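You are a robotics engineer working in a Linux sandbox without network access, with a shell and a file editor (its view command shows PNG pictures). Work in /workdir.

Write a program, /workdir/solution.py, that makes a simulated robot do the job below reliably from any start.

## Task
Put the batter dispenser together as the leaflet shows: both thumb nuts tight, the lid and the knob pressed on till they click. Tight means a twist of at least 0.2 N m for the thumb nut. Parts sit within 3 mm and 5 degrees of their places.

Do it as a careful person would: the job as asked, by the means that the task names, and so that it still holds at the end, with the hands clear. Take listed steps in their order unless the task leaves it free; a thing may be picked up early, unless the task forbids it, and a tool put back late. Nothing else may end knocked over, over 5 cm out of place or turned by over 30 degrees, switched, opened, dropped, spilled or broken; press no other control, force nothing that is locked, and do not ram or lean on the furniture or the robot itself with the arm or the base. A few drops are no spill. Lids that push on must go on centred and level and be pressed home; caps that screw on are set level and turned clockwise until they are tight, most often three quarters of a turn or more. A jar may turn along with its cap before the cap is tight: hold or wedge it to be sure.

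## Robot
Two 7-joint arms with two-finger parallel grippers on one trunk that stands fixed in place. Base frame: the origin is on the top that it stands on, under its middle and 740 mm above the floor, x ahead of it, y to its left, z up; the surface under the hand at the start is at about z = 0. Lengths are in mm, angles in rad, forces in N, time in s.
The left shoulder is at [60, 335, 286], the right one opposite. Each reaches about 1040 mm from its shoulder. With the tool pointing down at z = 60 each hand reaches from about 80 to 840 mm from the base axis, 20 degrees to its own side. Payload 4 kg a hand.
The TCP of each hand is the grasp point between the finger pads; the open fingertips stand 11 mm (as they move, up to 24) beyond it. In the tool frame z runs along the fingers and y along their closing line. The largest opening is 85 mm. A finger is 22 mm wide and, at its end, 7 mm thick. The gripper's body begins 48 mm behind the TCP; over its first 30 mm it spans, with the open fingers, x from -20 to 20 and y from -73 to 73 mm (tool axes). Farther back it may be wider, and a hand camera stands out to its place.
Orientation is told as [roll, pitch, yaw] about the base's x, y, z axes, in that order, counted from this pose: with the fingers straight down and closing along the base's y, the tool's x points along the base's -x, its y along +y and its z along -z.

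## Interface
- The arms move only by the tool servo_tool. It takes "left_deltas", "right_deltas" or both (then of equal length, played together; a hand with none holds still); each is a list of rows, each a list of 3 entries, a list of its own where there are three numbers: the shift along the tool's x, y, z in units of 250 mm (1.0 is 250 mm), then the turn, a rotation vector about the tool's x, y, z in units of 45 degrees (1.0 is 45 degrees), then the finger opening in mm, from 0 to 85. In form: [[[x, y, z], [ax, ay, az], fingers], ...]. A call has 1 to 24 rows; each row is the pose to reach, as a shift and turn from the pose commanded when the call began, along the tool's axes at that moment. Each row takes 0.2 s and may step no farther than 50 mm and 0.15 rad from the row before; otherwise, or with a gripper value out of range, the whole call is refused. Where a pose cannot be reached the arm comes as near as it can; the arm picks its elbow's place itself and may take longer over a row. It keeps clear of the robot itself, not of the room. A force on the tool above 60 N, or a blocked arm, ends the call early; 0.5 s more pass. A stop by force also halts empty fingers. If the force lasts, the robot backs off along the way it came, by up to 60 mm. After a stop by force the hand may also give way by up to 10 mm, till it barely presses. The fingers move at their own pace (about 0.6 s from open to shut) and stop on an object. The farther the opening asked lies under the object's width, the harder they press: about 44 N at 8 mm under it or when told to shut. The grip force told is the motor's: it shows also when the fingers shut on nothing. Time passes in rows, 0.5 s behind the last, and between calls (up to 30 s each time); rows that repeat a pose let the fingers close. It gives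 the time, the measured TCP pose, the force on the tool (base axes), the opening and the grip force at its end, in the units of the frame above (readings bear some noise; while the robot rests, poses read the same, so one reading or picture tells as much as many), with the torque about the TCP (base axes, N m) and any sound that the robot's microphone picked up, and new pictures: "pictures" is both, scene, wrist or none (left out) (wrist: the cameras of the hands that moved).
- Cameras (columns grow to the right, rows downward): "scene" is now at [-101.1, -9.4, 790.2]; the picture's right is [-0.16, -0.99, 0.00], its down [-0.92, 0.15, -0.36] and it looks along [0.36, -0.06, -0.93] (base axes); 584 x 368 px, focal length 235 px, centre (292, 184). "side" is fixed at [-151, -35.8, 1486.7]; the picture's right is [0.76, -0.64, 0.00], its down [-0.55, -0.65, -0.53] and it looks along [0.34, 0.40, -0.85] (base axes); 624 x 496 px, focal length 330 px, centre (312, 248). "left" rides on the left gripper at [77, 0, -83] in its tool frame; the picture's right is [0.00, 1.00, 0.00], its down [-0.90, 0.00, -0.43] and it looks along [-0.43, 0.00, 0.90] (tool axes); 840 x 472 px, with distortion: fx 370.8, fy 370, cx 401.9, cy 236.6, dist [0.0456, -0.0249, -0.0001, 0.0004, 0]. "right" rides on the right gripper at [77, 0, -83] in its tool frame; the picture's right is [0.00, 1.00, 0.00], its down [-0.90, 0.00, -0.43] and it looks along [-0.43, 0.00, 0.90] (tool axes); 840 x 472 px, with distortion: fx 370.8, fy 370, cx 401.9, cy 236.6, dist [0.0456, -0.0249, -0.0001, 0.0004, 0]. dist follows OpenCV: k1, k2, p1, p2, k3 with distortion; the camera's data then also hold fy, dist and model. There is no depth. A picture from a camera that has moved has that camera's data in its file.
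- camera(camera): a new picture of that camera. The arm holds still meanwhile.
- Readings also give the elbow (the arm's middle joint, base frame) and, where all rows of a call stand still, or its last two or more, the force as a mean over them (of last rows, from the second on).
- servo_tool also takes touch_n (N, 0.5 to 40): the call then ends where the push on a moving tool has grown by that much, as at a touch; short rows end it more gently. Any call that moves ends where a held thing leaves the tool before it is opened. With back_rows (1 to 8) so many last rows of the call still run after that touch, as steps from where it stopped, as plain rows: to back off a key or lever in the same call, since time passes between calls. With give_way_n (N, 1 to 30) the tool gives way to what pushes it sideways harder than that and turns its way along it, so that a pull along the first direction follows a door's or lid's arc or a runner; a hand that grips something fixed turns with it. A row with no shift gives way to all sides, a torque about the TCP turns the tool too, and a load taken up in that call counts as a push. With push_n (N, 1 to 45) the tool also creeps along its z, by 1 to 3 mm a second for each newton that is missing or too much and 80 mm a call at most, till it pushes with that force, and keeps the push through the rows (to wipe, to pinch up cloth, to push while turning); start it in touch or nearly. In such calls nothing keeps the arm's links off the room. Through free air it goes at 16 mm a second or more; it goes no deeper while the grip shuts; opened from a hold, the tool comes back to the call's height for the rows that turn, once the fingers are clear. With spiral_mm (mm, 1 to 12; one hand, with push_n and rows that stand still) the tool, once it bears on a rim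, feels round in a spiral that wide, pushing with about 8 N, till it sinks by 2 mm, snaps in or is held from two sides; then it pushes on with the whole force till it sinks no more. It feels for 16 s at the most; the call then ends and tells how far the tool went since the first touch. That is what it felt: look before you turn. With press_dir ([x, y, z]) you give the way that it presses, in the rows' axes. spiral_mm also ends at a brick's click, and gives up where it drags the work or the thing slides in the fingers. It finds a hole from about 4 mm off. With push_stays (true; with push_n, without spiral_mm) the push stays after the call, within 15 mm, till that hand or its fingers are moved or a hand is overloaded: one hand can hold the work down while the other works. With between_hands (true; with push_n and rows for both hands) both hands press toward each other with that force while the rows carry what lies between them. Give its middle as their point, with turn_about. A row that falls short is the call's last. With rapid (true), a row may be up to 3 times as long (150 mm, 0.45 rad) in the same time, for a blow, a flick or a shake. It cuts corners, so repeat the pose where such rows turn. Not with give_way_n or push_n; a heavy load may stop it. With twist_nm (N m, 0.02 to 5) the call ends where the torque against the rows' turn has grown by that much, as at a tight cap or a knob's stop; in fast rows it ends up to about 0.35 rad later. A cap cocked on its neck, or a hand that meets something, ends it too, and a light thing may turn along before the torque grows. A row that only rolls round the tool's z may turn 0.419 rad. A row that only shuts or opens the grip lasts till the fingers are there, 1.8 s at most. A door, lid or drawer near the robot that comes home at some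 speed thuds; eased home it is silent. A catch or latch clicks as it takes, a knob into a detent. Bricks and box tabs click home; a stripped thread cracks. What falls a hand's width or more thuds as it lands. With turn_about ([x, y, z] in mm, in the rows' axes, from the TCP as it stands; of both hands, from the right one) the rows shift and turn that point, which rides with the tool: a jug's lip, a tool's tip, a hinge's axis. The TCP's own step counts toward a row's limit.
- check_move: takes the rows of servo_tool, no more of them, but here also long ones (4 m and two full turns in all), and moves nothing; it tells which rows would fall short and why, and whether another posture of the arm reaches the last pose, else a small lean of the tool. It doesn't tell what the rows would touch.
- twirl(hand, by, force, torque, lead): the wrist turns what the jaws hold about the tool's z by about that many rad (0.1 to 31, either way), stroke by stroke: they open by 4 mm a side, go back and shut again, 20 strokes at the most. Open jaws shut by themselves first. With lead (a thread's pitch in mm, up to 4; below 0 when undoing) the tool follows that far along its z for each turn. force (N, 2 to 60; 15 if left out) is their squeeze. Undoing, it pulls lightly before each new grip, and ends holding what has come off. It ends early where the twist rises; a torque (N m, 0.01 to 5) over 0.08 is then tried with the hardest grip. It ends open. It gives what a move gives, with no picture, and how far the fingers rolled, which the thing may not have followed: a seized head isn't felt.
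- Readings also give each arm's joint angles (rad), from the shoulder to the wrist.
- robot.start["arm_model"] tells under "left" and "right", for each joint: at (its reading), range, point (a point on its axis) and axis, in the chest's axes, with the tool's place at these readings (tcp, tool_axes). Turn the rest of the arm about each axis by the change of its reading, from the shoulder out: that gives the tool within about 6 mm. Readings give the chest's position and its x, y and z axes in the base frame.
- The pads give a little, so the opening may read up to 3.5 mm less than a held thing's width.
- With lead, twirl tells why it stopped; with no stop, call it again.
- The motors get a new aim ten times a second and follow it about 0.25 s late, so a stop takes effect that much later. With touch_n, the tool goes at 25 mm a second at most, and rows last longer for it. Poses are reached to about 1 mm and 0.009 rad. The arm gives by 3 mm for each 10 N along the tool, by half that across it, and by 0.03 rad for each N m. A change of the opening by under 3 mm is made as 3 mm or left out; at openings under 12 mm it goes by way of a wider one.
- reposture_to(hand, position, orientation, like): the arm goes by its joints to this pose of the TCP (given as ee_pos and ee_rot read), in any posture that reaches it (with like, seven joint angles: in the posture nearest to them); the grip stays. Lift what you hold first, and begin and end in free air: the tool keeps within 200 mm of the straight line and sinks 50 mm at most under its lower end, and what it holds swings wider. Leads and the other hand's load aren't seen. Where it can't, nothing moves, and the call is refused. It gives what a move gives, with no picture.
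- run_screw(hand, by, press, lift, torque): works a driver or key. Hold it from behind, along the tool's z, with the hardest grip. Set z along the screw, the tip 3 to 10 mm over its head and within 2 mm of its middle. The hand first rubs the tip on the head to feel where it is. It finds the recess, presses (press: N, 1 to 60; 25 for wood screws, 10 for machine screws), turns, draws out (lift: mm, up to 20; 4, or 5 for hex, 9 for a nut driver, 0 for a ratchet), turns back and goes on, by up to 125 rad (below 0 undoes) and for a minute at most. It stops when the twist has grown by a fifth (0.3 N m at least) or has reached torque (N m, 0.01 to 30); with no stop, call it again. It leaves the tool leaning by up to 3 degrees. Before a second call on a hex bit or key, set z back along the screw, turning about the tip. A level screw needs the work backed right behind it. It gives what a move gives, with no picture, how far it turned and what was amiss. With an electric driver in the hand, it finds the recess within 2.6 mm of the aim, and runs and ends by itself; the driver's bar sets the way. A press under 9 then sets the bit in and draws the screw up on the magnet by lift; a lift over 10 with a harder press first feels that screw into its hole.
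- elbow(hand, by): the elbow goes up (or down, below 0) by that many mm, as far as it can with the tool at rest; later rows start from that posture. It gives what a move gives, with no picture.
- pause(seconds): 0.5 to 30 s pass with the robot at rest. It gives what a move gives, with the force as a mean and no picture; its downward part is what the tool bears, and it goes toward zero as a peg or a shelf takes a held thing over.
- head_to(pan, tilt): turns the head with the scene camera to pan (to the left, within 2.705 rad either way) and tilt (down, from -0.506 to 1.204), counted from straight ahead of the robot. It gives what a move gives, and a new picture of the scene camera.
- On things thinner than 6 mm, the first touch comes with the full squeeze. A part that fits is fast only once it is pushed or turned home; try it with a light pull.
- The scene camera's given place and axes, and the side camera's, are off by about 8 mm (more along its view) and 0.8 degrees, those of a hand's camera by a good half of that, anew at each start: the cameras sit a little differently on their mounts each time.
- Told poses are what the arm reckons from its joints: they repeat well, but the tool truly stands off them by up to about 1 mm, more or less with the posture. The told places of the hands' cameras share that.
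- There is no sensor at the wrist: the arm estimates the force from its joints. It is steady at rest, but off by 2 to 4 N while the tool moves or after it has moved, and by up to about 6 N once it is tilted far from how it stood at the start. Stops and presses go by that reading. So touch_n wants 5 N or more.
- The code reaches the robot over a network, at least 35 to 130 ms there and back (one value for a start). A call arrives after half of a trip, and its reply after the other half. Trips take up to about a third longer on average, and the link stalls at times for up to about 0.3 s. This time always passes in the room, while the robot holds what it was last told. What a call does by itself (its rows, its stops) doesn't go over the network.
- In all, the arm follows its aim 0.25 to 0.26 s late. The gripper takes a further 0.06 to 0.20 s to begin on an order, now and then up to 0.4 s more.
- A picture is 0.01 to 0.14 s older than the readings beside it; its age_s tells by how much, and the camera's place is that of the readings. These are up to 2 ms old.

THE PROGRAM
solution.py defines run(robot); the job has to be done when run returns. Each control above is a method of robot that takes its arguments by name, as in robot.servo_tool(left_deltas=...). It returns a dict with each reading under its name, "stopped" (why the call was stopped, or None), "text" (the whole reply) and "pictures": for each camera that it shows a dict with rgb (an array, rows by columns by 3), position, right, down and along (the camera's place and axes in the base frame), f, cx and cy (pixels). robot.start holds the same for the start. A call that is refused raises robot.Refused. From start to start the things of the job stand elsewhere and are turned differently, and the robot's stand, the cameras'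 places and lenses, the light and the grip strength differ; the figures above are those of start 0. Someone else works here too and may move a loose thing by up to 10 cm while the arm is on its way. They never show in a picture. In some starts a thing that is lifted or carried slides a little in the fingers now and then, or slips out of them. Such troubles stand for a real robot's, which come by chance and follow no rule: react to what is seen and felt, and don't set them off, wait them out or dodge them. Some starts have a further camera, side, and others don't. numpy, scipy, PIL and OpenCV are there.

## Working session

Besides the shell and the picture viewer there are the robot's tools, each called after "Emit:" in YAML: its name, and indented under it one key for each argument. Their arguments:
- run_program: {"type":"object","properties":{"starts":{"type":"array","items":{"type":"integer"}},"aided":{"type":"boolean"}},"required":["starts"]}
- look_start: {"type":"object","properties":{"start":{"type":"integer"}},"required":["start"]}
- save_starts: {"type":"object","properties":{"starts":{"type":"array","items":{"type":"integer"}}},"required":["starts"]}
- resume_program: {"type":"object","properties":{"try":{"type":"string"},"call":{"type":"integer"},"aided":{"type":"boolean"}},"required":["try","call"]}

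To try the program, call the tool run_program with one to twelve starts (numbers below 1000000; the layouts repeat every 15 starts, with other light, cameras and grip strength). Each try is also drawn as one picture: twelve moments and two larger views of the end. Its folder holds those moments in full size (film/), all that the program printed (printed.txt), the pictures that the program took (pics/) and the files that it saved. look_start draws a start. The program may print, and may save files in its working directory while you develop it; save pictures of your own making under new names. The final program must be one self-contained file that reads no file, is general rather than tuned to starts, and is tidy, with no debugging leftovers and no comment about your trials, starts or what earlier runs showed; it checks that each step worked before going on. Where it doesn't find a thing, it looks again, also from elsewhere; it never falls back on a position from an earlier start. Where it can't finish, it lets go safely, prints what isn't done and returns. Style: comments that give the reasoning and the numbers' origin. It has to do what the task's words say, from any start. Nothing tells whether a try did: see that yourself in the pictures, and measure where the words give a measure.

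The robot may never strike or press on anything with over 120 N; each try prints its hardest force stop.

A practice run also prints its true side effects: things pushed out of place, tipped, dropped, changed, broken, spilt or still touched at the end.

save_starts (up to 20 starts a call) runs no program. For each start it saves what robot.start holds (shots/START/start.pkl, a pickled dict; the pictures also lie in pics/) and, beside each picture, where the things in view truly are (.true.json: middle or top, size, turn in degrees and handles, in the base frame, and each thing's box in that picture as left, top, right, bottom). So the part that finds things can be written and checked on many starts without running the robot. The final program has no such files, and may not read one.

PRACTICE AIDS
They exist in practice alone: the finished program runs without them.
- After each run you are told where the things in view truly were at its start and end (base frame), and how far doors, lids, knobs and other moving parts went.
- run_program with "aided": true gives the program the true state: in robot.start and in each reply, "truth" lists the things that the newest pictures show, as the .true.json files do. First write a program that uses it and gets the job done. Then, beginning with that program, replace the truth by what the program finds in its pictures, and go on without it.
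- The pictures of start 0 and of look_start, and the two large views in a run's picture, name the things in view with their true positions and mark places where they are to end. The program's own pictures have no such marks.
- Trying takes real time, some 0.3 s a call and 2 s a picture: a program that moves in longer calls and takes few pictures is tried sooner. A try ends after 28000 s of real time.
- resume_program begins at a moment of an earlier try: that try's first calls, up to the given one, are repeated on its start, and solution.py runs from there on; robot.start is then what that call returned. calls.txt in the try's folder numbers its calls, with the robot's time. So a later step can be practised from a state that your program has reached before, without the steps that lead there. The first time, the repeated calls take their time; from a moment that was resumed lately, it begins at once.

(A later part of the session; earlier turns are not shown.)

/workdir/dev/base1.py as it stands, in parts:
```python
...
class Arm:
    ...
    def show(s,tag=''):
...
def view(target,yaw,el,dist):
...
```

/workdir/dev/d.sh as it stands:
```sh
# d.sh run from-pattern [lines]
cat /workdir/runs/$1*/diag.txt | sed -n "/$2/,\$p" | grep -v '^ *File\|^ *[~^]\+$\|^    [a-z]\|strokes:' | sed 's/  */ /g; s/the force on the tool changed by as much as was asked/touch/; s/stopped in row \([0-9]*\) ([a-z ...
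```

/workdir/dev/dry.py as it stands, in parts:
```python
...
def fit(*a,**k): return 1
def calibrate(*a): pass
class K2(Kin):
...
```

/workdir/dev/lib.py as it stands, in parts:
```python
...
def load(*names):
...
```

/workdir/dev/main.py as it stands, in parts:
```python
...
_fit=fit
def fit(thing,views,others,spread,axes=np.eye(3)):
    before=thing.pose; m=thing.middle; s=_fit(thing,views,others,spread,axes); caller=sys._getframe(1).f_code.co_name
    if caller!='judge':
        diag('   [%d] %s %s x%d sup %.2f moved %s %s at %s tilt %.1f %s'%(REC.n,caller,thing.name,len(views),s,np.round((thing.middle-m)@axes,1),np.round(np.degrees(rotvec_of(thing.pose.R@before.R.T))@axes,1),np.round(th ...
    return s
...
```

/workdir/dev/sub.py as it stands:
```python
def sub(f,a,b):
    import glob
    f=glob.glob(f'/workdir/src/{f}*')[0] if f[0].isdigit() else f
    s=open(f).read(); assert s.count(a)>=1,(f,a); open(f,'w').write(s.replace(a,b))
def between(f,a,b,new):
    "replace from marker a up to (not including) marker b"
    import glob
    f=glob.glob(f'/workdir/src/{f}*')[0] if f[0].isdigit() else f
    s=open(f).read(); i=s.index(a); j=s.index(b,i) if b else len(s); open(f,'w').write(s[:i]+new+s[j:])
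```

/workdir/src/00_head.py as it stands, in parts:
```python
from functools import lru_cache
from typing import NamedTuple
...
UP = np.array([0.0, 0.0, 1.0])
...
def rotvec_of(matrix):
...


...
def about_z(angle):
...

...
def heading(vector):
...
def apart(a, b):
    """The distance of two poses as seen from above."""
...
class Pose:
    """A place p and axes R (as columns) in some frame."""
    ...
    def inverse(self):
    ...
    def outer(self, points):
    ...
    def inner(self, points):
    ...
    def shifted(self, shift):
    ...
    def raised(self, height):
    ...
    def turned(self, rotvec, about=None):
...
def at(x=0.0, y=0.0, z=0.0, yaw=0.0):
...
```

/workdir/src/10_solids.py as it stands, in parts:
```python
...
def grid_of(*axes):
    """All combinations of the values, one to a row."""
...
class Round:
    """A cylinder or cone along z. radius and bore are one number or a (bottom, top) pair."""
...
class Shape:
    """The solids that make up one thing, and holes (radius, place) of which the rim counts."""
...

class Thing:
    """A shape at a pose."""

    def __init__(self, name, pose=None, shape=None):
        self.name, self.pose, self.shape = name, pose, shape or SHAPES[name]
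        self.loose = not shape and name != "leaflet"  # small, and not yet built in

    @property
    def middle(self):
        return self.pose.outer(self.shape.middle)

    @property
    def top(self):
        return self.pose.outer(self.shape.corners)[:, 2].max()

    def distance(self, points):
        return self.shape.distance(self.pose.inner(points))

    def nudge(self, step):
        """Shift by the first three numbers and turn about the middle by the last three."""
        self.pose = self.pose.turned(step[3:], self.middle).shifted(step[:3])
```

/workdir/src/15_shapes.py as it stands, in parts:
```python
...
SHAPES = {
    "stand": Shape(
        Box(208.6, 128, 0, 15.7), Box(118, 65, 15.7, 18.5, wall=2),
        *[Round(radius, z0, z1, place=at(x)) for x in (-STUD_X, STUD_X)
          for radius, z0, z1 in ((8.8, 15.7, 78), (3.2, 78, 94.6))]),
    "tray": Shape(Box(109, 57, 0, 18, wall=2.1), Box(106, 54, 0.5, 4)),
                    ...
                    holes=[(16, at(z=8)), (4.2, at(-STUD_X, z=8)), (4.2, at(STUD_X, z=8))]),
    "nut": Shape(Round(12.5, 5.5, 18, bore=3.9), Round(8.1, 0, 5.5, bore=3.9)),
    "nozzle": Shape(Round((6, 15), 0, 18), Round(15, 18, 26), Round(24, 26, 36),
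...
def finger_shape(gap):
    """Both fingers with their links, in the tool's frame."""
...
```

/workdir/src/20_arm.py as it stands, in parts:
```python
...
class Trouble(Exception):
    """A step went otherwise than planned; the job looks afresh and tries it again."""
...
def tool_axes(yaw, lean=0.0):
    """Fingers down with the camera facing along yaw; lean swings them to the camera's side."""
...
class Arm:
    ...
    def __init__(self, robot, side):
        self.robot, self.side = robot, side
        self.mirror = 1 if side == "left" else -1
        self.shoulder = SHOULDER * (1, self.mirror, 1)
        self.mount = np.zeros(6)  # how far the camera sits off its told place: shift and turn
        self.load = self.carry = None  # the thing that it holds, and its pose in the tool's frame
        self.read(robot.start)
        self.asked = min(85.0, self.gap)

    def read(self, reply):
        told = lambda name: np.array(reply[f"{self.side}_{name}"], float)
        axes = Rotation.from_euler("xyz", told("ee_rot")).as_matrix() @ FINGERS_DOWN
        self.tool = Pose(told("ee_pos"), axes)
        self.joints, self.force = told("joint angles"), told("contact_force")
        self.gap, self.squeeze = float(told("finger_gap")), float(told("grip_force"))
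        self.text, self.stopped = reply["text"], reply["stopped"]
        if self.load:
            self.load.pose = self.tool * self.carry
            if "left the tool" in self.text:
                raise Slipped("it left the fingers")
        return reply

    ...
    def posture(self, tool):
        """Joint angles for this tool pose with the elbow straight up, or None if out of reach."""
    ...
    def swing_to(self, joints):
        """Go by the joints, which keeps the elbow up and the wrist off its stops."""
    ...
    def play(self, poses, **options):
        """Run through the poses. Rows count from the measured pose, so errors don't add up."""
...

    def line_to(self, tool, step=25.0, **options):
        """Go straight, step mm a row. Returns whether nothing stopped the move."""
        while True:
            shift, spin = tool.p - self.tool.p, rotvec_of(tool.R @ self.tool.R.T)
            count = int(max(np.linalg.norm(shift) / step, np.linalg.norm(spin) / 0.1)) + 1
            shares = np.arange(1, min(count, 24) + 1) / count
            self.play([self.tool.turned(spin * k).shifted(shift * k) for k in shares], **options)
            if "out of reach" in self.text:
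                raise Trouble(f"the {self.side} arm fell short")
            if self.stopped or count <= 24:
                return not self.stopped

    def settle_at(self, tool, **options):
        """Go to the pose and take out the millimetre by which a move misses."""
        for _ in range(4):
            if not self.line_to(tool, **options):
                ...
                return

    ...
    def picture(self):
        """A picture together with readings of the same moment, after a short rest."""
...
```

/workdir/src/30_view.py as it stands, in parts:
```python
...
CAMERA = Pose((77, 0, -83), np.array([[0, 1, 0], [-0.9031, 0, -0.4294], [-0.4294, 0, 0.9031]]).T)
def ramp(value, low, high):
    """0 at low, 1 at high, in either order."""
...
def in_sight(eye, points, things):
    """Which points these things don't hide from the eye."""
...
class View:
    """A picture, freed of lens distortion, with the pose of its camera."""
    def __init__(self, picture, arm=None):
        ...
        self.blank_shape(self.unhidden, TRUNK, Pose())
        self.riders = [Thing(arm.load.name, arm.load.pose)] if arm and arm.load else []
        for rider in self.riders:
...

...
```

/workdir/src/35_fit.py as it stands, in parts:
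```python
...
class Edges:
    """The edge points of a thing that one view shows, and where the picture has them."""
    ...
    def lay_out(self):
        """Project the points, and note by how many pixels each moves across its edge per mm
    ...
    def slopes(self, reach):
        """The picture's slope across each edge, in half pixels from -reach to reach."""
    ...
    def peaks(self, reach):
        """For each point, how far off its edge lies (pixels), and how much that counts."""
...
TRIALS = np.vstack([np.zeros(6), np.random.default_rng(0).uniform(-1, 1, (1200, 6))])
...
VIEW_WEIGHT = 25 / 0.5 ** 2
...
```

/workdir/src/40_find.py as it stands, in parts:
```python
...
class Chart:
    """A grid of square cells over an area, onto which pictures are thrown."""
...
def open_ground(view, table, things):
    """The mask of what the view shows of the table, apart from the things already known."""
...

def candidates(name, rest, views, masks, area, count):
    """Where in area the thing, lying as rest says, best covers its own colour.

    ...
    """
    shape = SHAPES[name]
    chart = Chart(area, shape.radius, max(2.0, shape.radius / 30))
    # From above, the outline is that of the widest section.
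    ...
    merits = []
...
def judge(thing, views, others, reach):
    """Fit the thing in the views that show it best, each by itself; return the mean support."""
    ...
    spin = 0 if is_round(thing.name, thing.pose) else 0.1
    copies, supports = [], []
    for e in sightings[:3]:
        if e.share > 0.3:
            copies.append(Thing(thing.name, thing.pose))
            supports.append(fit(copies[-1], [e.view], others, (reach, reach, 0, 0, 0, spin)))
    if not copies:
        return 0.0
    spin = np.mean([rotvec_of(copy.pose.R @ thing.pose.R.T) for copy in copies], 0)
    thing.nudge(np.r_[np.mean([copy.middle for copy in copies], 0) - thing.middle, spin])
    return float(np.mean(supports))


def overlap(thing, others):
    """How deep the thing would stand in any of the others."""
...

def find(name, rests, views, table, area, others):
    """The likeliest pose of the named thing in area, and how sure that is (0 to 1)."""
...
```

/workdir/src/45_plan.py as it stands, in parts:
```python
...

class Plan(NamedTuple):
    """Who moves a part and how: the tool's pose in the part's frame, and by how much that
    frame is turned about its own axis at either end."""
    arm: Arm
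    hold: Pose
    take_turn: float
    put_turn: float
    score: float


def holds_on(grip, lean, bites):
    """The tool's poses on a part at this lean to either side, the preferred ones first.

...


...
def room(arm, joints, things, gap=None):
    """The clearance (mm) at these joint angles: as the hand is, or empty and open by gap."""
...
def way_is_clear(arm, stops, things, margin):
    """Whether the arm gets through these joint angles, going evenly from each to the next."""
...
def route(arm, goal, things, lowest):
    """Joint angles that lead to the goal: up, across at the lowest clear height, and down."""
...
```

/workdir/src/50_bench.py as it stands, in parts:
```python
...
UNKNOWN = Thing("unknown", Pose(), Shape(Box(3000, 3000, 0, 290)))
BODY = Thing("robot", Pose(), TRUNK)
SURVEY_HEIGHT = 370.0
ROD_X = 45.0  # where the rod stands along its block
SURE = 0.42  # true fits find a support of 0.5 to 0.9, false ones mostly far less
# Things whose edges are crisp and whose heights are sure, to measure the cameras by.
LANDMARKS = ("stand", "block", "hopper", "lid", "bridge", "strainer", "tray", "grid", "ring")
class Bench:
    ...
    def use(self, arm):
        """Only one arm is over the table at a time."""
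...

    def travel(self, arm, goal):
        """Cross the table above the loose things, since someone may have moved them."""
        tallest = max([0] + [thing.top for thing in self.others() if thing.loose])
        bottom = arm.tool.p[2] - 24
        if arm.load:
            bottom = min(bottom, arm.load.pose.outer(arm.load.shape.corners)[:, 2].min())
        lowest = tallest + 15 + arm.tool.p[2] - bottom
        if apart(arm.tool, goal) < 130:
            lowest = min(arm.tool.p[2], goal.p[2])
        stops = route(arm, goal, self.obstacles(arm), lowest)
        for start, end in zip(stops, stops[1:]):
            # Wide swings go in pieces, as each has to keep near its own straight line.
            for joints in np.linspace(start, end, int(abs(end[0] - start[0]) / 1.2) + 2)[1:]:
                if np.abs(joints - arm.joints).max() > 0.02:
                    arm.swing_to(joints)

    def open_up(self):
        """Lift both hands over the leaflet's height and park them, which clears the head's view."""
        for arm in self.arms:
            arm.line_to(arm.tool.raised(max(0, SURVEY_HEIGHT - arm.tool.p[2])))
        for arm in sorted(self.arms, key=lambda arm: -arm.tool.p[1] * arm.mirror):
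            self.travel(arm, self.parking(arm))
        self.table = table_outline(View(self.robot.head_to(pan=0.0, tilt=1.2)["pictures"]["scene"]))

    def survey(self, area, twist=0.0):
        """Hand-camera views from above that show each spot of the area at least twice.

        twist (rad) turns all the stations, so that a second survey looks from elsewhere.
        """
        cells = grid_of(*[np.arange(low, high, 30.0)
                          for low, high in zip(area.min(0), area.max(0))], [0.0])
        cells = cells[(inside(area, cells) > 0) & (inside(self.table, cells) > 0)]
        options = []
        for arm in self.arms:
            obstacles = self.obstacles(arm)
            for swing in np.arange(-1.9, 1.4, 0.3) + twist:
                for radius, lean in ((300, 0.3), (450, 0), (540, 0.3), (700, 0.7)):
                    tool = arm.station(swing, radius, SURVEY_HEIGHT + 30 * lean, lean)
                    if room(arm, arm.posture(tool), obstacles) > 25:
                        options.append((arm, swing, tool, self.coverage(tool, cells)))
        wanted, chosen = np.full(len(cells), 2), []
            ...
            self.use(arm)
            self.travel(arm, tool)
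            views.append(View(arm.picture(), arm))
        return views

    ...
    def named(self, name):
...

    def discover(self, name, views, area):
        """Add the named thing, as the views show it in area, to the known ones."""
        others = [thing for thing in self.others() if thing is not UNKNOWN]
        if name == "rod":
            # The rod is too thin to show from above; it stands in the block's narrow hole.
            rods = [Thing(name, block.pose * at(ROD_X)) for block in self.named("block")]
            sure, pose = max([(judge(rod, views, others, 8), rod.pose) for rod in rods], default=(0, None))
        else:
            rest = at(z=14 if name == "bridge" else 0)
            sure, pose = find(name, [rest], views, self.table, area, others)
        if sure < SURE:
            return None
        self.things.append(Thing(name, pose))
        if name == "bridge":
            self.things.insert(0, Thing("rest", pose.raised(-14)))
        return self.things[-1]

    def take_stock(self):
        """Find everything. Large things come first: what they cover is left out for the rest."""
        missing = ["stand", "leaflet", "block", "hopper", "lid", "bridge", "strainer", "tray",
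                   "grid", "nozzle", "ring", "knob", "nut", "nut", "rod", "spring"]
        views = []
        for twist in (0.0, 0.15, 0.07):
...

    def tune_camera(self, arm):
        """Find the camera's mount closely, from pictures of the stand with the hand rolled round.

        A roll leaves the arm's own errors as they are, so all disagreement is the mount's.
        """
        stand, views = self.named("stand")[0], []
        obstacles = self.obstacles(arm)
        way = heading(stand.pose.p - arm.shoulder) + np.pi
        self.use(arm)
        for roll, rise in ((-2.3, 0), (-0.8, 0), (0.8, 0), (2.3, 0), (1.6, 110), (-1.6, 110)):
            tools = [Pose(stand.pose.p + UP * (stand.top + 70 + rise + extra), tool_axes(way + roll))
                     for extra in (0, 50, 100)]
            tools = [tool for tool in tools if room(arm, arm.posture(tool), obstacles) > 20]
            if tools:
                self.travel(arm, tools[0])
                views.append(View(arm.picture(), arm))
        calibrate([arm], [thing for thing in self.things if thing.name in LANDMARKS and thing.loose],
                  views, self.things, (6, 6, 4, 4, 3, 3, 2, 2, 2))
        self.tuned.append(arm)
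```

View /workdir/start0/pics/000_scene.png

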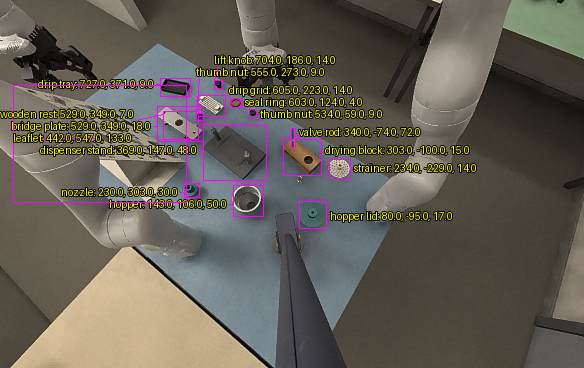

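```bash
cd /workdir && sh dev/d.sh 013_start0 "== step 0" 130; cat runs/013_start0/printed.txt; sed -n 175,200p runs/013_start0/calls.txt | cut -c1-150
```

```text
== step 0 tray call 179 t 293 real 150
 mount left [2.81 -1.72 2.07] [-4.6 -1.6 1.4]
 [213] still_there tray x2 sup 0.63 moved [-0.5 3.5 0.2] [0 0 1.7] at [727.4 371.2 0.2] tilt 0.0 err [0.4 0.2 0.2]
 [220] still_there tray x3 sup 0.61 moved [-0.1 0.1 0 ] [0 0 -0] at [727.4 371.2 0.3] tilt 0.0 err [0.4 0.2 0.3]
 [231] check_load tray x1 sup 0.56 moved [-0.3 0 -0.3] [0 0.2 0.3] at [727 371 45.5] tilt 0.2 err [0 0 0.5]
 [231] took tray True left lean 0 score 22 gap 58.1 squeeze 44.4
 [239] check_load tray x1 sup 0.57 moved [0 0 -0] [0 0 0.1] at [303.5 161.7 110.1] tilt 0.1 err [0.5 0.7 0.1]
 [239] sight_base stand x2 sup 0.58 moved [-0.2 -0.5 -0.3] [0 0 0.1] at [369.3 146.2 -0.3] tilt 0.0 err [0.3 -0.8 -1 ]
 [251] check_load tray x1 sup 0.53 moved [0.1 0 0 ] [0 0.1 0 ] at [369.4 146.7 23 ] tilt 0.1 err [0.3 0.7 0 ]
 [251] sight_base stand x3 sup 0.53 moved [-0.1 0.1 -0.1] [0 0 0.1] at [369.2 146.3 -0.3] tilt 0.0 err [0.2 -0.7 -1 ]
 [256] NOTE r6: touch | z 44.6 F [-0.8, 2.5, 0.4] gap 58.1
 [261] check_load tray x1 sup 0.54 moved [0 0 -0.1] [0 -0.3 0 ] at [369 145.2 22.7] tilt 0.3 err [0 0.3 -0.3] truetilt 1
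 [261] sight_base stand x3 sup 0.57 moved [0.1 0 0 ] [0 0 -0] at [369.3 146.3 -0.3] tilt 0.0 err [0.3 -0.7 -1 ]
 [266] NOTE r6: touch | z 41.7 F [0.1, -0.3, 2.4] gap 58.1
 [266] set in, over seat by [0.6 -0.3 1 ]
 [273] check_seated tray x2 sup 0.54 moved [0.9 1.1 -1.2] [2.6 1.9 -0.1] at [369.9 147.8 14.2] tilt 3.2 err [0.2 1.4 -1.8]
== step 1 grid call 273 t 451 real 216
 [281] still_there grid x2 sup 0.75 moved [-0.1 1.8 -0.3] [0 0 0.1] at [605 223.1 -0.3] tilt 0.0 err [0 0.1 -0.3]
 [288] still_there grid x3 sup 0.75 moved [0.1 0.1 0.1] [0 0 0] at [605.1 223.2 -0.3] tilt 0.0 err [0.1 0.2 -0.3]
 [299] check_load grid x1 sup 0.74 moved [0.6 -0.1 -0.2] [0 -0.2 0 ] at [605.2 223.6 44 ] tilt 0.2 err [1.3 0.7 0 ]
 [299] took grid True left lean 0 score 22 gap 18.5 squeeze 44.1
 [307] check_load grid x1 sup 0.49 moved [0.3 -0.4 0.8] [0 0.1 -0.6] at [303.8 162.9 108.1] tilt 0.1 err [0.8 0.9 2.1] truetilt 4
 [307] sight_base tray x2 sup 0.70 moved [0.9 -1.7 0.7] [0 0 0.1] at [370.8 146.1 16.1] tilt 0.0 err [0.8 0.1 0.1]
 [313] check_load grid x1 sup 0.69 moved [-0.2 -0.1 -0.7] [0 0.4 -0.2] at [371 146 40.4] tilt 0.7 err [0.8 1 3.4] truetilt 4
 [313] sight_base tray x3 sup 0.66 moved [0 0.3 0 ] [0 0 0.4] at [370.8 146.5 16.2] tilt 0.0 err [0.8 0.5 0.2]
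 [319] NOTE r5: touch | z 59.7 F [-2.3, 0.1, 2.2] gap 18.5
 [319] set in, over seat by [0.9 -1 -0.4]
 [325] check_seated grid x2 sup 0.75 moved [0.9 -1.3 -0.4] [-0.1 0.3 -0.9] at [371.6 145.1 19.8] tilt 0.3 err [0.7 -0.8 -0.2]
== step 2 bridge call 325 t 515 real 246
 [331] still_there bridge x2 sup 0.66 moved [-1.3 1.3 -0.5] [0 0 -0] at [529.4 349.2 13.5] tilt 0.0 err [0.4 0.2 -0.5]
 [334] still_there bridge x3 sup 0.63 moved [-0.2 -0.1 -0.1] [0 0 -0] at [529.2 349.2 13.4] tilt 0.0 err [0.2 0.2 -0.6]
 [345] check_load bridge x1 sup 0.68 moved [-0.3 -0.2 0.1] [0 -0.5 0.1] at [527.4 349.4 58.1] tilt 0.5 err [-0.5 0.4 -0.9]
 [345] took bridge True left lean 0 score 23 gap 53.9 squeeze 43.2
 [353] check_load bridge x1 sup 0.46 moved [0.8 1.2 0.9] [0 0.1 0.2] at [304.4 161 108.7] tilt 0.2 err [1.4 -0.9 3.7]
 [353] sight_base stand x2 sup 0.00 moved [0 0 0] [0 0 0] at [369.3 146.3 -0.3] tilt 0.0 err [0.3 -0.7 -1 ]
 [353] set_in raised Trouble: the stand isn't where it was
 [357] check_load bridge x1 sup 0.39 moved [0.9 -0.7 1.8] [0 0.3 0.3] at [713.1 453.4 48 ] tilt 0.3 err [1.1 1.4 2 ]
== step 2 bridge call 364 t 567 real 272
 [371] still_there bridge x2 sup 0.59 moved [-0.6 -0.6 -0.2] [0 0 0.5] at [711.9 451.5 -0.2] tilt 0.0 err [-0.1 0.5 -0.2]
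 [375] still_there bridge x3 sup 0.60 moved [-0.2 -0.2 -0.2] [0 0 -0] at [711.7 451.4 -0.4] tilt 0.0 err [-0.3 0.4 -0.4]
 [386] check_load bridge x1 sup 0.65 moved [0.1 -0.3 -0.1] [0 -0.3 0.2] at [710.5 450.8 38.4] tilt 0.7 err [-0.5 -0.2 -0.6]
 [386] took bridge True left lean 0 score 23 gap 53.9 squeeze 43.3
 [394] check_load bridge x1 sup 0.67 moved [0.1 0 -0.1] [0 -0.1 -0.1] at [303.1 160.6 109.8] tilt 0.3 err [0.1 -0.3 -1.2]
 [394] sight_base stand x2 sup 0.00 moved [0 0 0] [0 0 0] at [369.3 146.3 -0.3] tilt 0.0 err [0.3 -0.7 -1 ]
 [394] set_in raised Trouble: the stand isn't where it was
 [398] check_load bridge x1 sup 0.54 moved [0.8 -0.1 1.7] [0 -0.4 0.2] at [713.2 453 48.3] tilt 0.5 err [0.2 1.1 0.3] truetilt 1
== step 2 bridge call 405 t 621 real 300
 [411] still_there bridge x2 sup 0.57 moved [0.6 -0.5 -0.1] [0 0 -0.2] at [713.1 451.6 -0.1] tilt 0.0 err [0.1 0.6 -0.1]
 [417] still_there bridge x3 sup 0.60 moved [-0.2 -0.1 -0.2] [0 0 -0] at [712.9 451.5 -0.3] tilt 0.0 err [-0.1 0.5 -0.3]
 [428] check_load bridge x1 sup 0.67 moved [-0.2 -0.3 0.1] [0 -0.4 0.1] at [712.2 451.1 39 ] tilt 0.4 err [0.3 0.1 0 ]
 [428] took bridge True left lean 0 score 23 gap 53.9 squeeze 42.3
 [436] check_load bridge x1 sup 0.65 moved [0 0 -0.1] [0 -0.2 -0.1] at [302.7 160.7 109.3] tilt 0.1 err [-0.3 -0.3 -0.7] truetilt 1
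 [436] sight_base stand x2 sup 0.86 moved [0 -0.1 0.1] [0 0 -0] at [369.3 146.2 -0.1] tilt 0.0 err [0.3 -0.8 -0.8]
 [447] check_load bridge x1 sup 0.69 moved [0 0 -0] [0 0.2 0 ] at [368.7 146.7 99.3] tilt 0.6 err [-0.3 -0.3 -0.7] truetilt 1
 [447] sight_base stand x3 sup 0.81 moved [0.1 0.1 0.1] [0 0 -0] at [369.4 146.3 0 ] tilt 0.0 err [0.4 -0.7 -0.7]
 [453] set in, over seat by [-0.7 0.2 -0.7]
 [461] check_seated bridge x2 sup 0.61 moved [-0.2 -0.3 -0.2] [0.1 0.4 0 ] at [369.2 146.1 77.8] tilt 0.4 err [0.2 0.1 -0.2]
== step 3 nut call 461 t 685 real 331
 [469] still_there nut x2 sup 0.57 moved [0.1 0.3 -0.5] [0 0 0] at [534.5 59 -0.5] tilt 0.0 err [0.5 0 -0.5]
 [475] still_there nut x3 sup 0.57 moved [-0.1 -0.1 -0.1] [0 0 0] at [534.4 59 -0.6] tilt 0.0 err [0.4 0 -0.6]
 [486] check_load nut x1 sup 0.46 moved [-0.8 -0.2 0.3] [0 0.2 0 ] at [533.5 59.2 44.4] tilt 0.2 err [-0.4 0.2 -0.6] truetilt 1
 [486] took nut True left lean 0 score 23 gap 24.0 squeeze 43.8
 [493] check_load nut x1 sup 0.40 moved [-0.8 0 0.5] [0 0.2 0 ] at [322.1 159.5 109.2] tilt 0.2 err [-0.9 1.5 -1.8] truetilt 1
 [493] sight_base stand x2 sup 0.33 moved [1.5 -1 -0.6] [0 0 -0.4] at [370.9 145.3 -0.6] tilt 0.0 err [1.9 -1.7 -1.3]
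 [504] check_load nut x1 sup 0.48 moved [-0.1 -0.3 0.4] [0 0.1 0 ] at [309.6 91.9 99.3] tilt 0.2 err [-0.4 2 -1.7] truetilt 1
 [504] sight_base stand x3 sup 0.45 moved [-0.9 2.1 -0.7] [0 0 0.5] at [370 147.4 -1.3] tilt 0.0 err [1 0.4 -2 ]
 [509] NOTE r5: touch | z 121.0 F [-1.0, 1.2, 0.7] gap 24.0
 [509] set in, over seat by [-0.8 0.1 -0.9]
 [510] NOTE fingers rolled: 16.406 | z 117.1 F [0.8, 0.7, 2.8] gap 36.1
 [511] NOTE fingers rolled: 15.708 | z 113.9 F [-0.9, 0.5, 0.5] gap 36.7
 [512] NOTE fingers rolled: 5.812 | z 111.1 F [-0.3, 1.2, -0.9] gap 36.7
 [512] NOTE stopped: the twist at the wrist rose to the torque asked for | z 111.1 F [-0.3, 1.2, -0.9] gap 36.7
 [522] check_seated nut x2 sup 0.54 moved [0 -1.7 0.8] [-0.7 0.8 0 ] at [308.4 91.4 85.5] tilt 1.0 err [0.5 -0.5 -0.5]
== step 4 nut call 522 t 936 real 455
 [529] still_there nut x2 sup 0.54 moved [-0.1 -0.1 -0.3] [0 0 0] at [555.2 273.2 -0.3] tilt 0.0 err [0.2 0.2 -0.3]
 [534] still_there nut x3 sup 0.56 moved [0 0 -0.1] [0 0 0] at [555.2 273.2 -0.4] tilt 0.0 err [0.2 0.2 -0.4]
 [545] check_load nut x1 sup 0.41 moved [-0.8 -0.1 0.6] [0 0.2 0 ] at [554.9 273.6 44 ] tilt 0.2 err [-0.1 0.6 -1 ]
 [545] took nut True left lean 0 score 23 gap 26.0 squeeze 43.4
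 [551] check_load nut x1 sup 0.46 moved [-0.8 0 0.7] [0 0.5 0 ] at [410.7 266.3 116.7] tilt 0.4 err [-1.4 0.3 -1.3]
 [551] sight_base stand x2 sup 0.62 moved [-1.7 -0.8 1 ] [0 0 0.2] at [368.3 146.6 -0.3] tilt 0.0 err [-0.7 0.6 -1 ]
 [562] check_load nut x1 sup 0.47 moved [-0.1 0.1 0.3] [0 0.3 0 ] at [429.8 201.2 99.8] tilt 0.5 err [-1.3 0.3 -2.2]
 [562] sight_base stand x3 sup 0.55 moved [0.1 0 0 ] [0 0 0.1] at [368.4 146.6 -0.3] tilt 0.0 err [-0.6 0.6 -1 ]
 [566] NOTE r6: touch | z 121.5 F [-0.2, 1.3, 0.1] gap 26.0
 [566] set in, over seat by [0.2 0.1 -1.9]
 [567] NOTE fingers rolled: 16.406 | z 118.5 F [-0.8, 0.8, 1.8] gap 38.5
 [568] NOTE fingers rolled: 15.708 | z 115.6 F [-1.0, -0.4, 0.7] gap 38.7
 [569] NOTE fingers rolled: 5.812 | z 114.3 F [0.7, -1.9, 2.2] gap 38.1
 [569] NOTE stopped: the twist at the wrist rose to the torque asked for | z 114.3 F [0.7, -1.9, 2.2] gap 38.1
 [571] check_seated raised Trouble: no room to look
== step 4 nut call 573 t 1172 real 584
 [579] still_there nut x2 sup 0.57 moved [1.1 0 -0.3] [0 0 0] at [430.7 201.2 85.4] tilt 0.0 err [-0.3 0.2 -0.6]
 [586] still_there nut x3 sup 0.55 moved [-0.1 -0.1 0 ] [0 0 0] at [430.6 201 85.4] tilt 0.0 err [-0.4 0 -0.6]
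 [597] check_load nut x1 sup 0.23 moved [1.3 0.9 0.4] [0 0.1 0 ] at [426.8 199.4 126 ] tilt 0.8 err [0.8 -1.7 3 ] truetilt 13
 [597] take raised Slipped: it isn't seen in the fingers
 [597] fetch raised Slipped: it isn't seen in the fingers
== step 4 nut call 599 t 1207 real 601
 [605] find nut 0.32 [483 241 6] 51
 [628] find nut 0.33 [443 249 6] 51
 [688] find nut 0.33 [453 239 12] 90
 [688] hunt raised Trouble: the nut isn't to be found
 [688] fetch raised Trouble: the nut isn't to be found
== step 4 nut call 690 t 1338 real 666
 [697] find nut 0.32 [481 243 6] 51
 [720] find nut 0.33 [445 248 6] 51
 [774] find nut 0.35 [128 -423 12] 90
 [774] hunt raised Trouble: the nut isn't to be found
 [774] fetch raised Trouble: the nut isn't to be found
== step 4 nut call 776 t 1467 real 728
 [783] find nut 0.35 [482 240 6] 51
 [806] find nut 0.33 [444 249 6] 51
 [865] find nut 0.37 [441 230 12] 90
 [865] hunt raised Trouble: the nut isn't to be found
 [865] fetch raised Trouble: the nut isn't to be found
== step 4 nut call 867 t 1600 real 792
 [873] find nut 0.33 [453 215 12] 90
 [894] find nut 0.36 [458 243 12] 90
 [949] find nut 0.34 [444 252 12] 90
 [949] hunt raised Trouble: the nut isn't to be found
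 [949] fetch raised Trouble: the nut isn't to be found
Traceback (most recent call last):
<run_path>.Trouble: the nut isn't to be found

bridge: the stand isn't where it was; trying again
bridge: the stand isn't where it was; trying again
nut: no room to look; trying again
nut: it isn't seen in the fingers; trying again
nut: the nut isn't to be found; trying again
nut: the nut isn't to be found; trying again
nut: the nut isn't to be found; trying again
FAILED after 4 Trouble("the nut isn't to be found")
real 857 cpu 80
175 285.1 s servo_tool
176 287.2 s reposture_to
177 290.4 s reposture_to
178 292.3 s reposture_to
179 293.1 s servo_tool
180 303.4 s reposture_to
181 306.6 s reposture_to
182 309.8 s reposture_to
183 310.6 s reposture_to
184 312.8 s reposture_to
185 317.6 s reposture_to
186 322.4 s reposture_to
187 323.5 s reposture_to
188 324.3 s servo_tool
189 325.2 s reposture_to
190 330.3 s reposture_to
191 331.1 s reposture_to
192 332.0 s servo_tool
193 337.5 s reposture_to
194 338.3 s reposture_to
195 339.1 s servo_tool
196 340.1 s reposture_to
197 345.2 s reposture_to
198 346.0 s reposture_to
199 346.8 s servo_tool
200 347.8 s reposture_to
```

```bash
cd /workdir && cp -r src /tmp/src_v1 && cat > /tmp/e1.py <<'EOF'
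exec(open('/workdir/dev/sub.py').read())
# ---- solids
sub('00','from functools import lru_cache','from copy import copy\nfrom functools import lru_cache')
sub('10','''    def nudge(self, step):''','''    def placed(self, pose):
        """A like thing at another pose."""
        twin = copy(self)
        twin.pose = pose
        return twin

    @property
    def bottom(self):
        return self.pose.outer(self.shape.corners)[:, 2].min()

    def nudge(self, step):''')
sub('10','''class Thing:''','''def joined(things):
    """The things as one shape, in the frame of the first."""
    solids = []
    for thing in things:
        for solid in map(copy, thing.shape.solids):
            solid.place = things[0].pose.inverse() * thing.pose * solid.place
            solids.append(solid)
    return Shape(*solids)


class Thing:''')
sub('15','"nut": Shape(Round(12.5, 5.5, 18, bore=3.9), Round(8.1, 0, 5.5, bore=3.9)),','"nut": Shape(Round(12.15, 5.5, 18, bore=4.2), Round(8.1, 0, 5.5, bore=4.2)),')
# ---- arm
sub('20','''        self.load = self.carry = None  # the thing that it holds, and its pose in the tool's frame
''','''        self.load = self.carry = None  # the thing that it holds, and its pose in the tool's frame
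        self.clicked = False  # whether a click has been heard since this was last cleared
''')
sub('20','''        self.gap, self.squeeze = float(told("finger_gap")), float(told("grip_force"))
        self.text, self.stopped = reply["text"], reply["stopped"]
        if self.load:
            self.load.pose = self.tool * self.carry
            if "left the tool" in self.text:
''','''        self.gap, self.text, self.stopped = float(told("finger_gap")), reply["text"], reply["stopped"]
        self.clicked |= any(f"heard: {sound}" in self.text for sound in ("snap", "click"))
        if self.load:
            self.load.pose = self.tool * self.carry
            if "left the tool" in self.text or self.gap < 1:
''')
between('20','    def line_to(','    def settle_at','''    def line_to(self, tool, step=30.0, rest=0, **options):
        """Go straight, step mm a row, and rest for so many rows. Returns the last reply."""
        while True:
            shift, spin = tool.p - self.tool.p, rotvec_of(tool.R @ self.tool.R.T)
            count = int(max(np.linalg.norm(shift) / step, np.linalg.norm(spin) / 0.12)) + 1
            shares = np.minimum(np.arange(1, count + rest + 1) / count, 1)[:24]
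            reply = self.play([self.tool.turned(spin * k).shifted(shift * k) for k in shares],
                              **options)
            if "out of reach" in self.text:
                raise Trouble(f"the {self.side} arm fell short")
            if self.stopped or count + rest <= 24:
                return reply

''')
between('20','    def settle_at',None,'''    def settle_at(self, tool, within=0.25, **options):
        """Go to the pose and take out the millimetre by which a move misses."""
        for _ in range(4):
            spin = rotvec_of(tool.R @ self.tool.R.T)
            if max(np.linalg.norm(self.tool.p - tool.p), 50 * np.linalg.norm(spin)) < within:
                return
            if self.line_to(tool, **options)["stopped"]:
                raise Trouble(f"the {self.side} arm met something")

    def jaws(self, gap):
        if gap != self.asked:
            self.asked = float(gap)
            self.play([self.tool])

    def view_from(self, tool):
        """Go straight to the pose and take a picture. It is up to 0.14 s older than the readings,
        so the arm rests first."""
        reply = self.line_to(tool, rest=1, pictures="wrist")
        if self.stopped:
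            raise Trouble(f"the {self.side} arm met something")
        return View(reply["pictures"][self.side], self)
''')
# ---- view
sub('30','[Thing(arm.load.name, arm.load.pose)] if arm','[copy(arm.load)] if arm')
# ---- fit
between('35','def fit(','def calibrate','''def fit(thing, views, others, spread, frame=None):
    """Move the thing onto its edges in the views; return the support that it finds (0 to 1).

    spread tells how far it may be off: three shifts (mm) along the axes of frame and three turns
    (rad) about them. Without a frame these are the base's axes through the thing's middle.
    """
    frame = frame or Pose(thing.middle)
    lever = np.cross(frame.R.T, thing.middle - frame.p).T
    basis = np.block([[frame.R, lever], [np.zeros((3, 3)), frame.R]]) * spread
    moved = np.zeros(6)

    def sightings():
        return [e for e in (Edges(view, thing, others) for view in views) if e.share > 0.1]

    edges = sightings()
    for scale in (1.0, 0.5, 0.2) if edges else ():
        merit = 0
        for e in edges:
            e.lay_out()
            moves = (scale * TRIALS) @ (e.by_thing @ basis).T
            reach = int(min(np.abs(moves).max(), 60)) + 2
            sharp = np.sqrt(ramp(e.slopes(reach) - e.view.grain, 0, 2)).astype(np.float32)
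            sharp = cv2.GaussianBlur(sharp, (0, 1), 0.5 + reach / 6)
            columns = np.rint(2 * (moves + reach)).astype(int).clip(0, 4 * reach)
            merit = merit + e.share * sharp[np.arange(len(sharp)), columns].mean(1)
        step = scale * TRIALS[np.argmax(merit * (1 - 0.02 * scale * (TRIALS ** 2).sum(1)))]
        thing.nudge(basis @ step)
        moved += step
    edges = sightings()
    for reach in (3, 2, 2, 2) if edges else ():
        normal, pull = np.eye(6), -moved
        for e in edges:
            miss, weight = e.peaks(reach)
            rows, weight = e.by_thing @ basis, weight * VIEW_WEIGHT * e.share / len(weight)
            normal, pull = normal + rows.T * weight @ rows, pull + rows.T @ (weight * miss)
        step = np.linalg.solve(normal, pull)
        thing.nudge(basis @ step)
        moved += step
    if not edges:
        return 0.0
    return float(np.average([e.support() for e in edges], weights=[e.share for e in edges]))


def fit_either(thing, views, others, likely, possible, frame=None):
    """Fit within the likely spread, or within the possible one where that is clearly better:
    more freedom always finds a little more support."""
    twin = copy(thing)
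    support = fit(thing, views, others, likely, frame)
    rival = fit(twin, views, others, possible, frame)
    if rival > support + 0.08:
        thing.pose, support = twin.pose, rival
    return support


''')
# ---- find
sub('40','def candidates(name, rest, views, masks, area, count):','def candidates(thing, rest, views, masks, area, count):')
sub('40','''    shape = SHAPES[name]
    chart = Chart(area, shape.radius''','''    name, shape = thing.name, thing.shape
    chart = Chart(area, shape.radius''')
sub('40','copies.append(Thing(thing.name, thing.pose))','twins.append(copy(thing))')
sub('40','copies, supports','twins, supports'); sub('40','fit(copies[-1]','fit(twins[-1]'); sub('40','if not copies','if not twins')
sub('40','rotvec_of(copy.pose.R @ thing.pose.R.T) for copy in copies','rotvec_of(twin.pose.R @ thing.pose.R.T) for twin in twins')
sub('40','[copy.middle for copy in copies]','[twin.middle for twin in twins]')
between('40','def find(',None,'''def find(sought, rests, views, table, area, others, floor=None):
    """The likeliest pose of the sought thing in area, and how sure that is (0 to 1).

    floor is the one of the others on which it is looked for, if not on the table.
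    """
    masks = [open_ground(view, table, [t for t in others if t is not floor]) for view in views]
    best = (0.0, None)
    for rest in rests:
        for merit, pose in candidates(sought, rest, views, masks, area, 6):
            thing = sought.placed(pose)
            support = judge(thing, views, others, max(8, thing.shape.radius / 9))
            score = support * ramp(merit, 0, 0.3)
            if score > best[0] and overlap(thing, others) < 6:
                best = (score, thing.pose)
    return best
''')
# ---- plan
between('45','class Plan(','def holds_on','''class Plan(NamedTuple):
    """Who takes a part and how: the tool's pose in the part's frame, once that frame is turned
    about its own axis by spin."""
    arm: Arm
    hold: Pose
    spin: float


''')
# ---- bench
between('50','    def travel(','    def open_up','''    def travel(self, arm, goal):
        """Cross the table above the loose things, since someone may have moved them."""
        tallest = max([0] + [thing.top for thing in self.others() if thing.loose])
        bottom = min([arm.tool.p[2] - 24] + ([arm.load.bottom] if arm.load else []))
        lowest = tallest + 15 + arm.tool.p[2] - bottom
        if apart(arm.tool, goal) < NEAR:
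            lowest = min(arm.tool.p[2], goal.p[2])
        stops = route(arm, goal, self.obstacles(arm), lowest)
        for start, end in zip(stops, stops[1:]):
            # Wide swings go in pieces, as each has to keep near its own straight line.
            for joints in np.linspace(start, end, int(abs(end[0] - start[0]) / 1.2) + 2)[1:]:
                if np.abs(joints - arm.joints).max() > 0.03:
                    arm.swing_to(joints)

    def approach(self, arm, goal):
        """Get to where a short straight move to the goal is free."""
        stops, things = [arm.joints, arm.posture(goal)], self.obstacles(arm)
        if stops[1] is None:
            raise Trouble(f"the {arm.side} arm can't reach")
        margin = min(10, min(room(arm, joints, things) for joints in stops) - 2)
        if not (apart(arm.tool, goal) < NEAR and np.abs(stops[1] - stops[0]).max() < 0.8
                and way_is_clear(arm, stops, things, margin)):
            self.travel(arm, goal)

    def look(self, arm, tool):
        self.approach(arm, tool)
        return arm.view_from(tool)

    def outlook(self, arm, tool, thing):
        """The share of the thing's edges that the hand camera would have from this pose."""
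        camera = tool * CAMERA
        points, _ = thing.shape.edges(thing.pose.inner(camera.p), thing.shape.radius / 3)
        points = thing.pose.outer(points)
        x, y, z = camera.inner(points).T
        shown = (np.abs(x) < z) & (np.abs(y) < 0.57 * z)
        blinds = self.others() + [Thing("fingers", tool, finger_shape(round(arm.gap)))]
        blinds += [arm.load.placed(tool * arm.carry)] if arm.load else []
        return in_sight(camera.p, points[shown], blinds).sum() / len(points)

    def look_round(self, arm, tool, thing):
        """Views of the thing from either side of the pose, past the fingers and their load.
        Two sides also tell the height of what they show."""
        obstacles, poses = self.obstacles(arm), []
        for side in (1, -1):
            best = (0.0, None)
            for back, across, rise in grid_of((-20, 15, 50), (45, 75, 105), (0, 40, 80)):
                pose = tool.shifted(about_z(tool.yaw) @ (back, side * across, rise))
                # Near views measure best.
                worth = self.outlook(arm, pose, thing) * (1 - (rise + across) / 350)
                if worth > best[0] and room(arm, arm.posture(pose), obstacles) > 10:
                    best = (worth, pose)
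            poses.append(best[1] or tool)
        return [self.look(arm, pose) for pose in sorted(poses, key=lambda p: apart(p, arm.tool))]

''')
sub('50','SURVEY_HEIGHT = 370.0\n','SURVEY_HEIGHT = 370.0\nNEAR = 220.0  # moves shorter than this stay within what the hand camera has just shown\n')
sub('50','''            self.travel(arm, tool)
            views.append(View(arm.picture(), arm))
        return views''','''            views.append(self.look(arm, tool))
        return views''')
between('50','    def discover(','    def take_stock','''    def discover(self, name, views, area):
        """Add the named thing, as the views show it in area, to the known ones."""
        others = self.others(UNKNOWN)
        sure, pose = 0.0, None
        if name != "rod":
            rest = at(z=14 if name == "bridge" else 0)
            sure, pose = find(Thing(name), [rest], views, self.table, area, others)
        # The rod is too thin to show from above. It stands in the block, at one end or the other.
        for block in self.named("block") if name == "rod" else ():
            for end in (block.pose, block.pose * at(yaw=np.pi)):
                rod = Thing(name, end * at(ROD_X))
                support = judge(rod, views, others, 8)
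                if support > sure:
                    sure, pose, block.pose = support, rod.pose, end
        if sure < SURE:
            return None
        self.things.append(Thing(name, pose))
        if name == "bridge":
            self.things.insert(0, Thing("rest", pose.raised(-14)))
        return self.things[-1]

''')
between('50','    def tune_camera(',None,'''    def tune_camera(self, arm):
        """Find the camera's mount closely, from pictures of the stand with the hand rolled round.

        The arm's own errors hardly change over such small moves, so all disagreement is the mount's.
        """
        stand, views = self.named("stand")[0], []
        obstacles = self.obstacles(arm)
        way = heading(stand.pose.p - arm.shoulder) + np.pi
        top = max(thing.top for thing in self.things if apart(thing.pose, stand.pose) < 100)
        self.use(arm)
        for roll, across, rise in ((-2.3, 0, 0), (-0.8, 70, 0), (-0.8, -70, 100),
                                   (0.8, 70, 100), (0.8, -70, 0), (2.3, 0, 0)):
            middle = stand.pose.p + about_z(way + roll) @ (0, across, top + 70 + rise)
            tools = [Pose(middle + UP * extra, tool_axes(way + roll)) for extra in (0, 50, 100)]
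            tools = [tool for tool in tools if room(arm, arm.posture(tool), obstacles) > 20]
            views += [self.look(arm, tool) for tool in tools[:1]]
        calibrate([arm], [thing for thing in self.things if thing.name in LANDMARKS], views,
                  self.things, (6, 6, 4, 4, 3, 3, 2, 2, 2))
        self.tuned.append(arm)
''')
EOF
python /tmp/e1.py && grep -rn "heard" runs/*/printed.txt runs/*/diag.txt | cut -c1-200 | head -12; grep -rn "left the tool" runs/*/printed.txt runs/*/diag.txt | cut -c1-300 | head
```

```text
runs/008_start0/printed.txt:40:   NOTE heard: thud
runs/008_start0/printed.txt:55:   NOTE heard: thud
runs/009_start0/printed.txt:72:   NOTE heard: snap
runs/009_start0/printed.txt:96:   NOTE heard: snap
runs/008_start0/printed.txt:56:   NOTE stopped (left hand): the held thing left the tool; the commanded pose is now the measured one
runs/012_start0/diag.txt:22:   [117] NOTE stopped in row 5 (left hand): the held thing left the tool | z 71.7 F [-1.4, 1.7, 2.0] M [-0.23, -0.15, -0.08] gap 15.2
```

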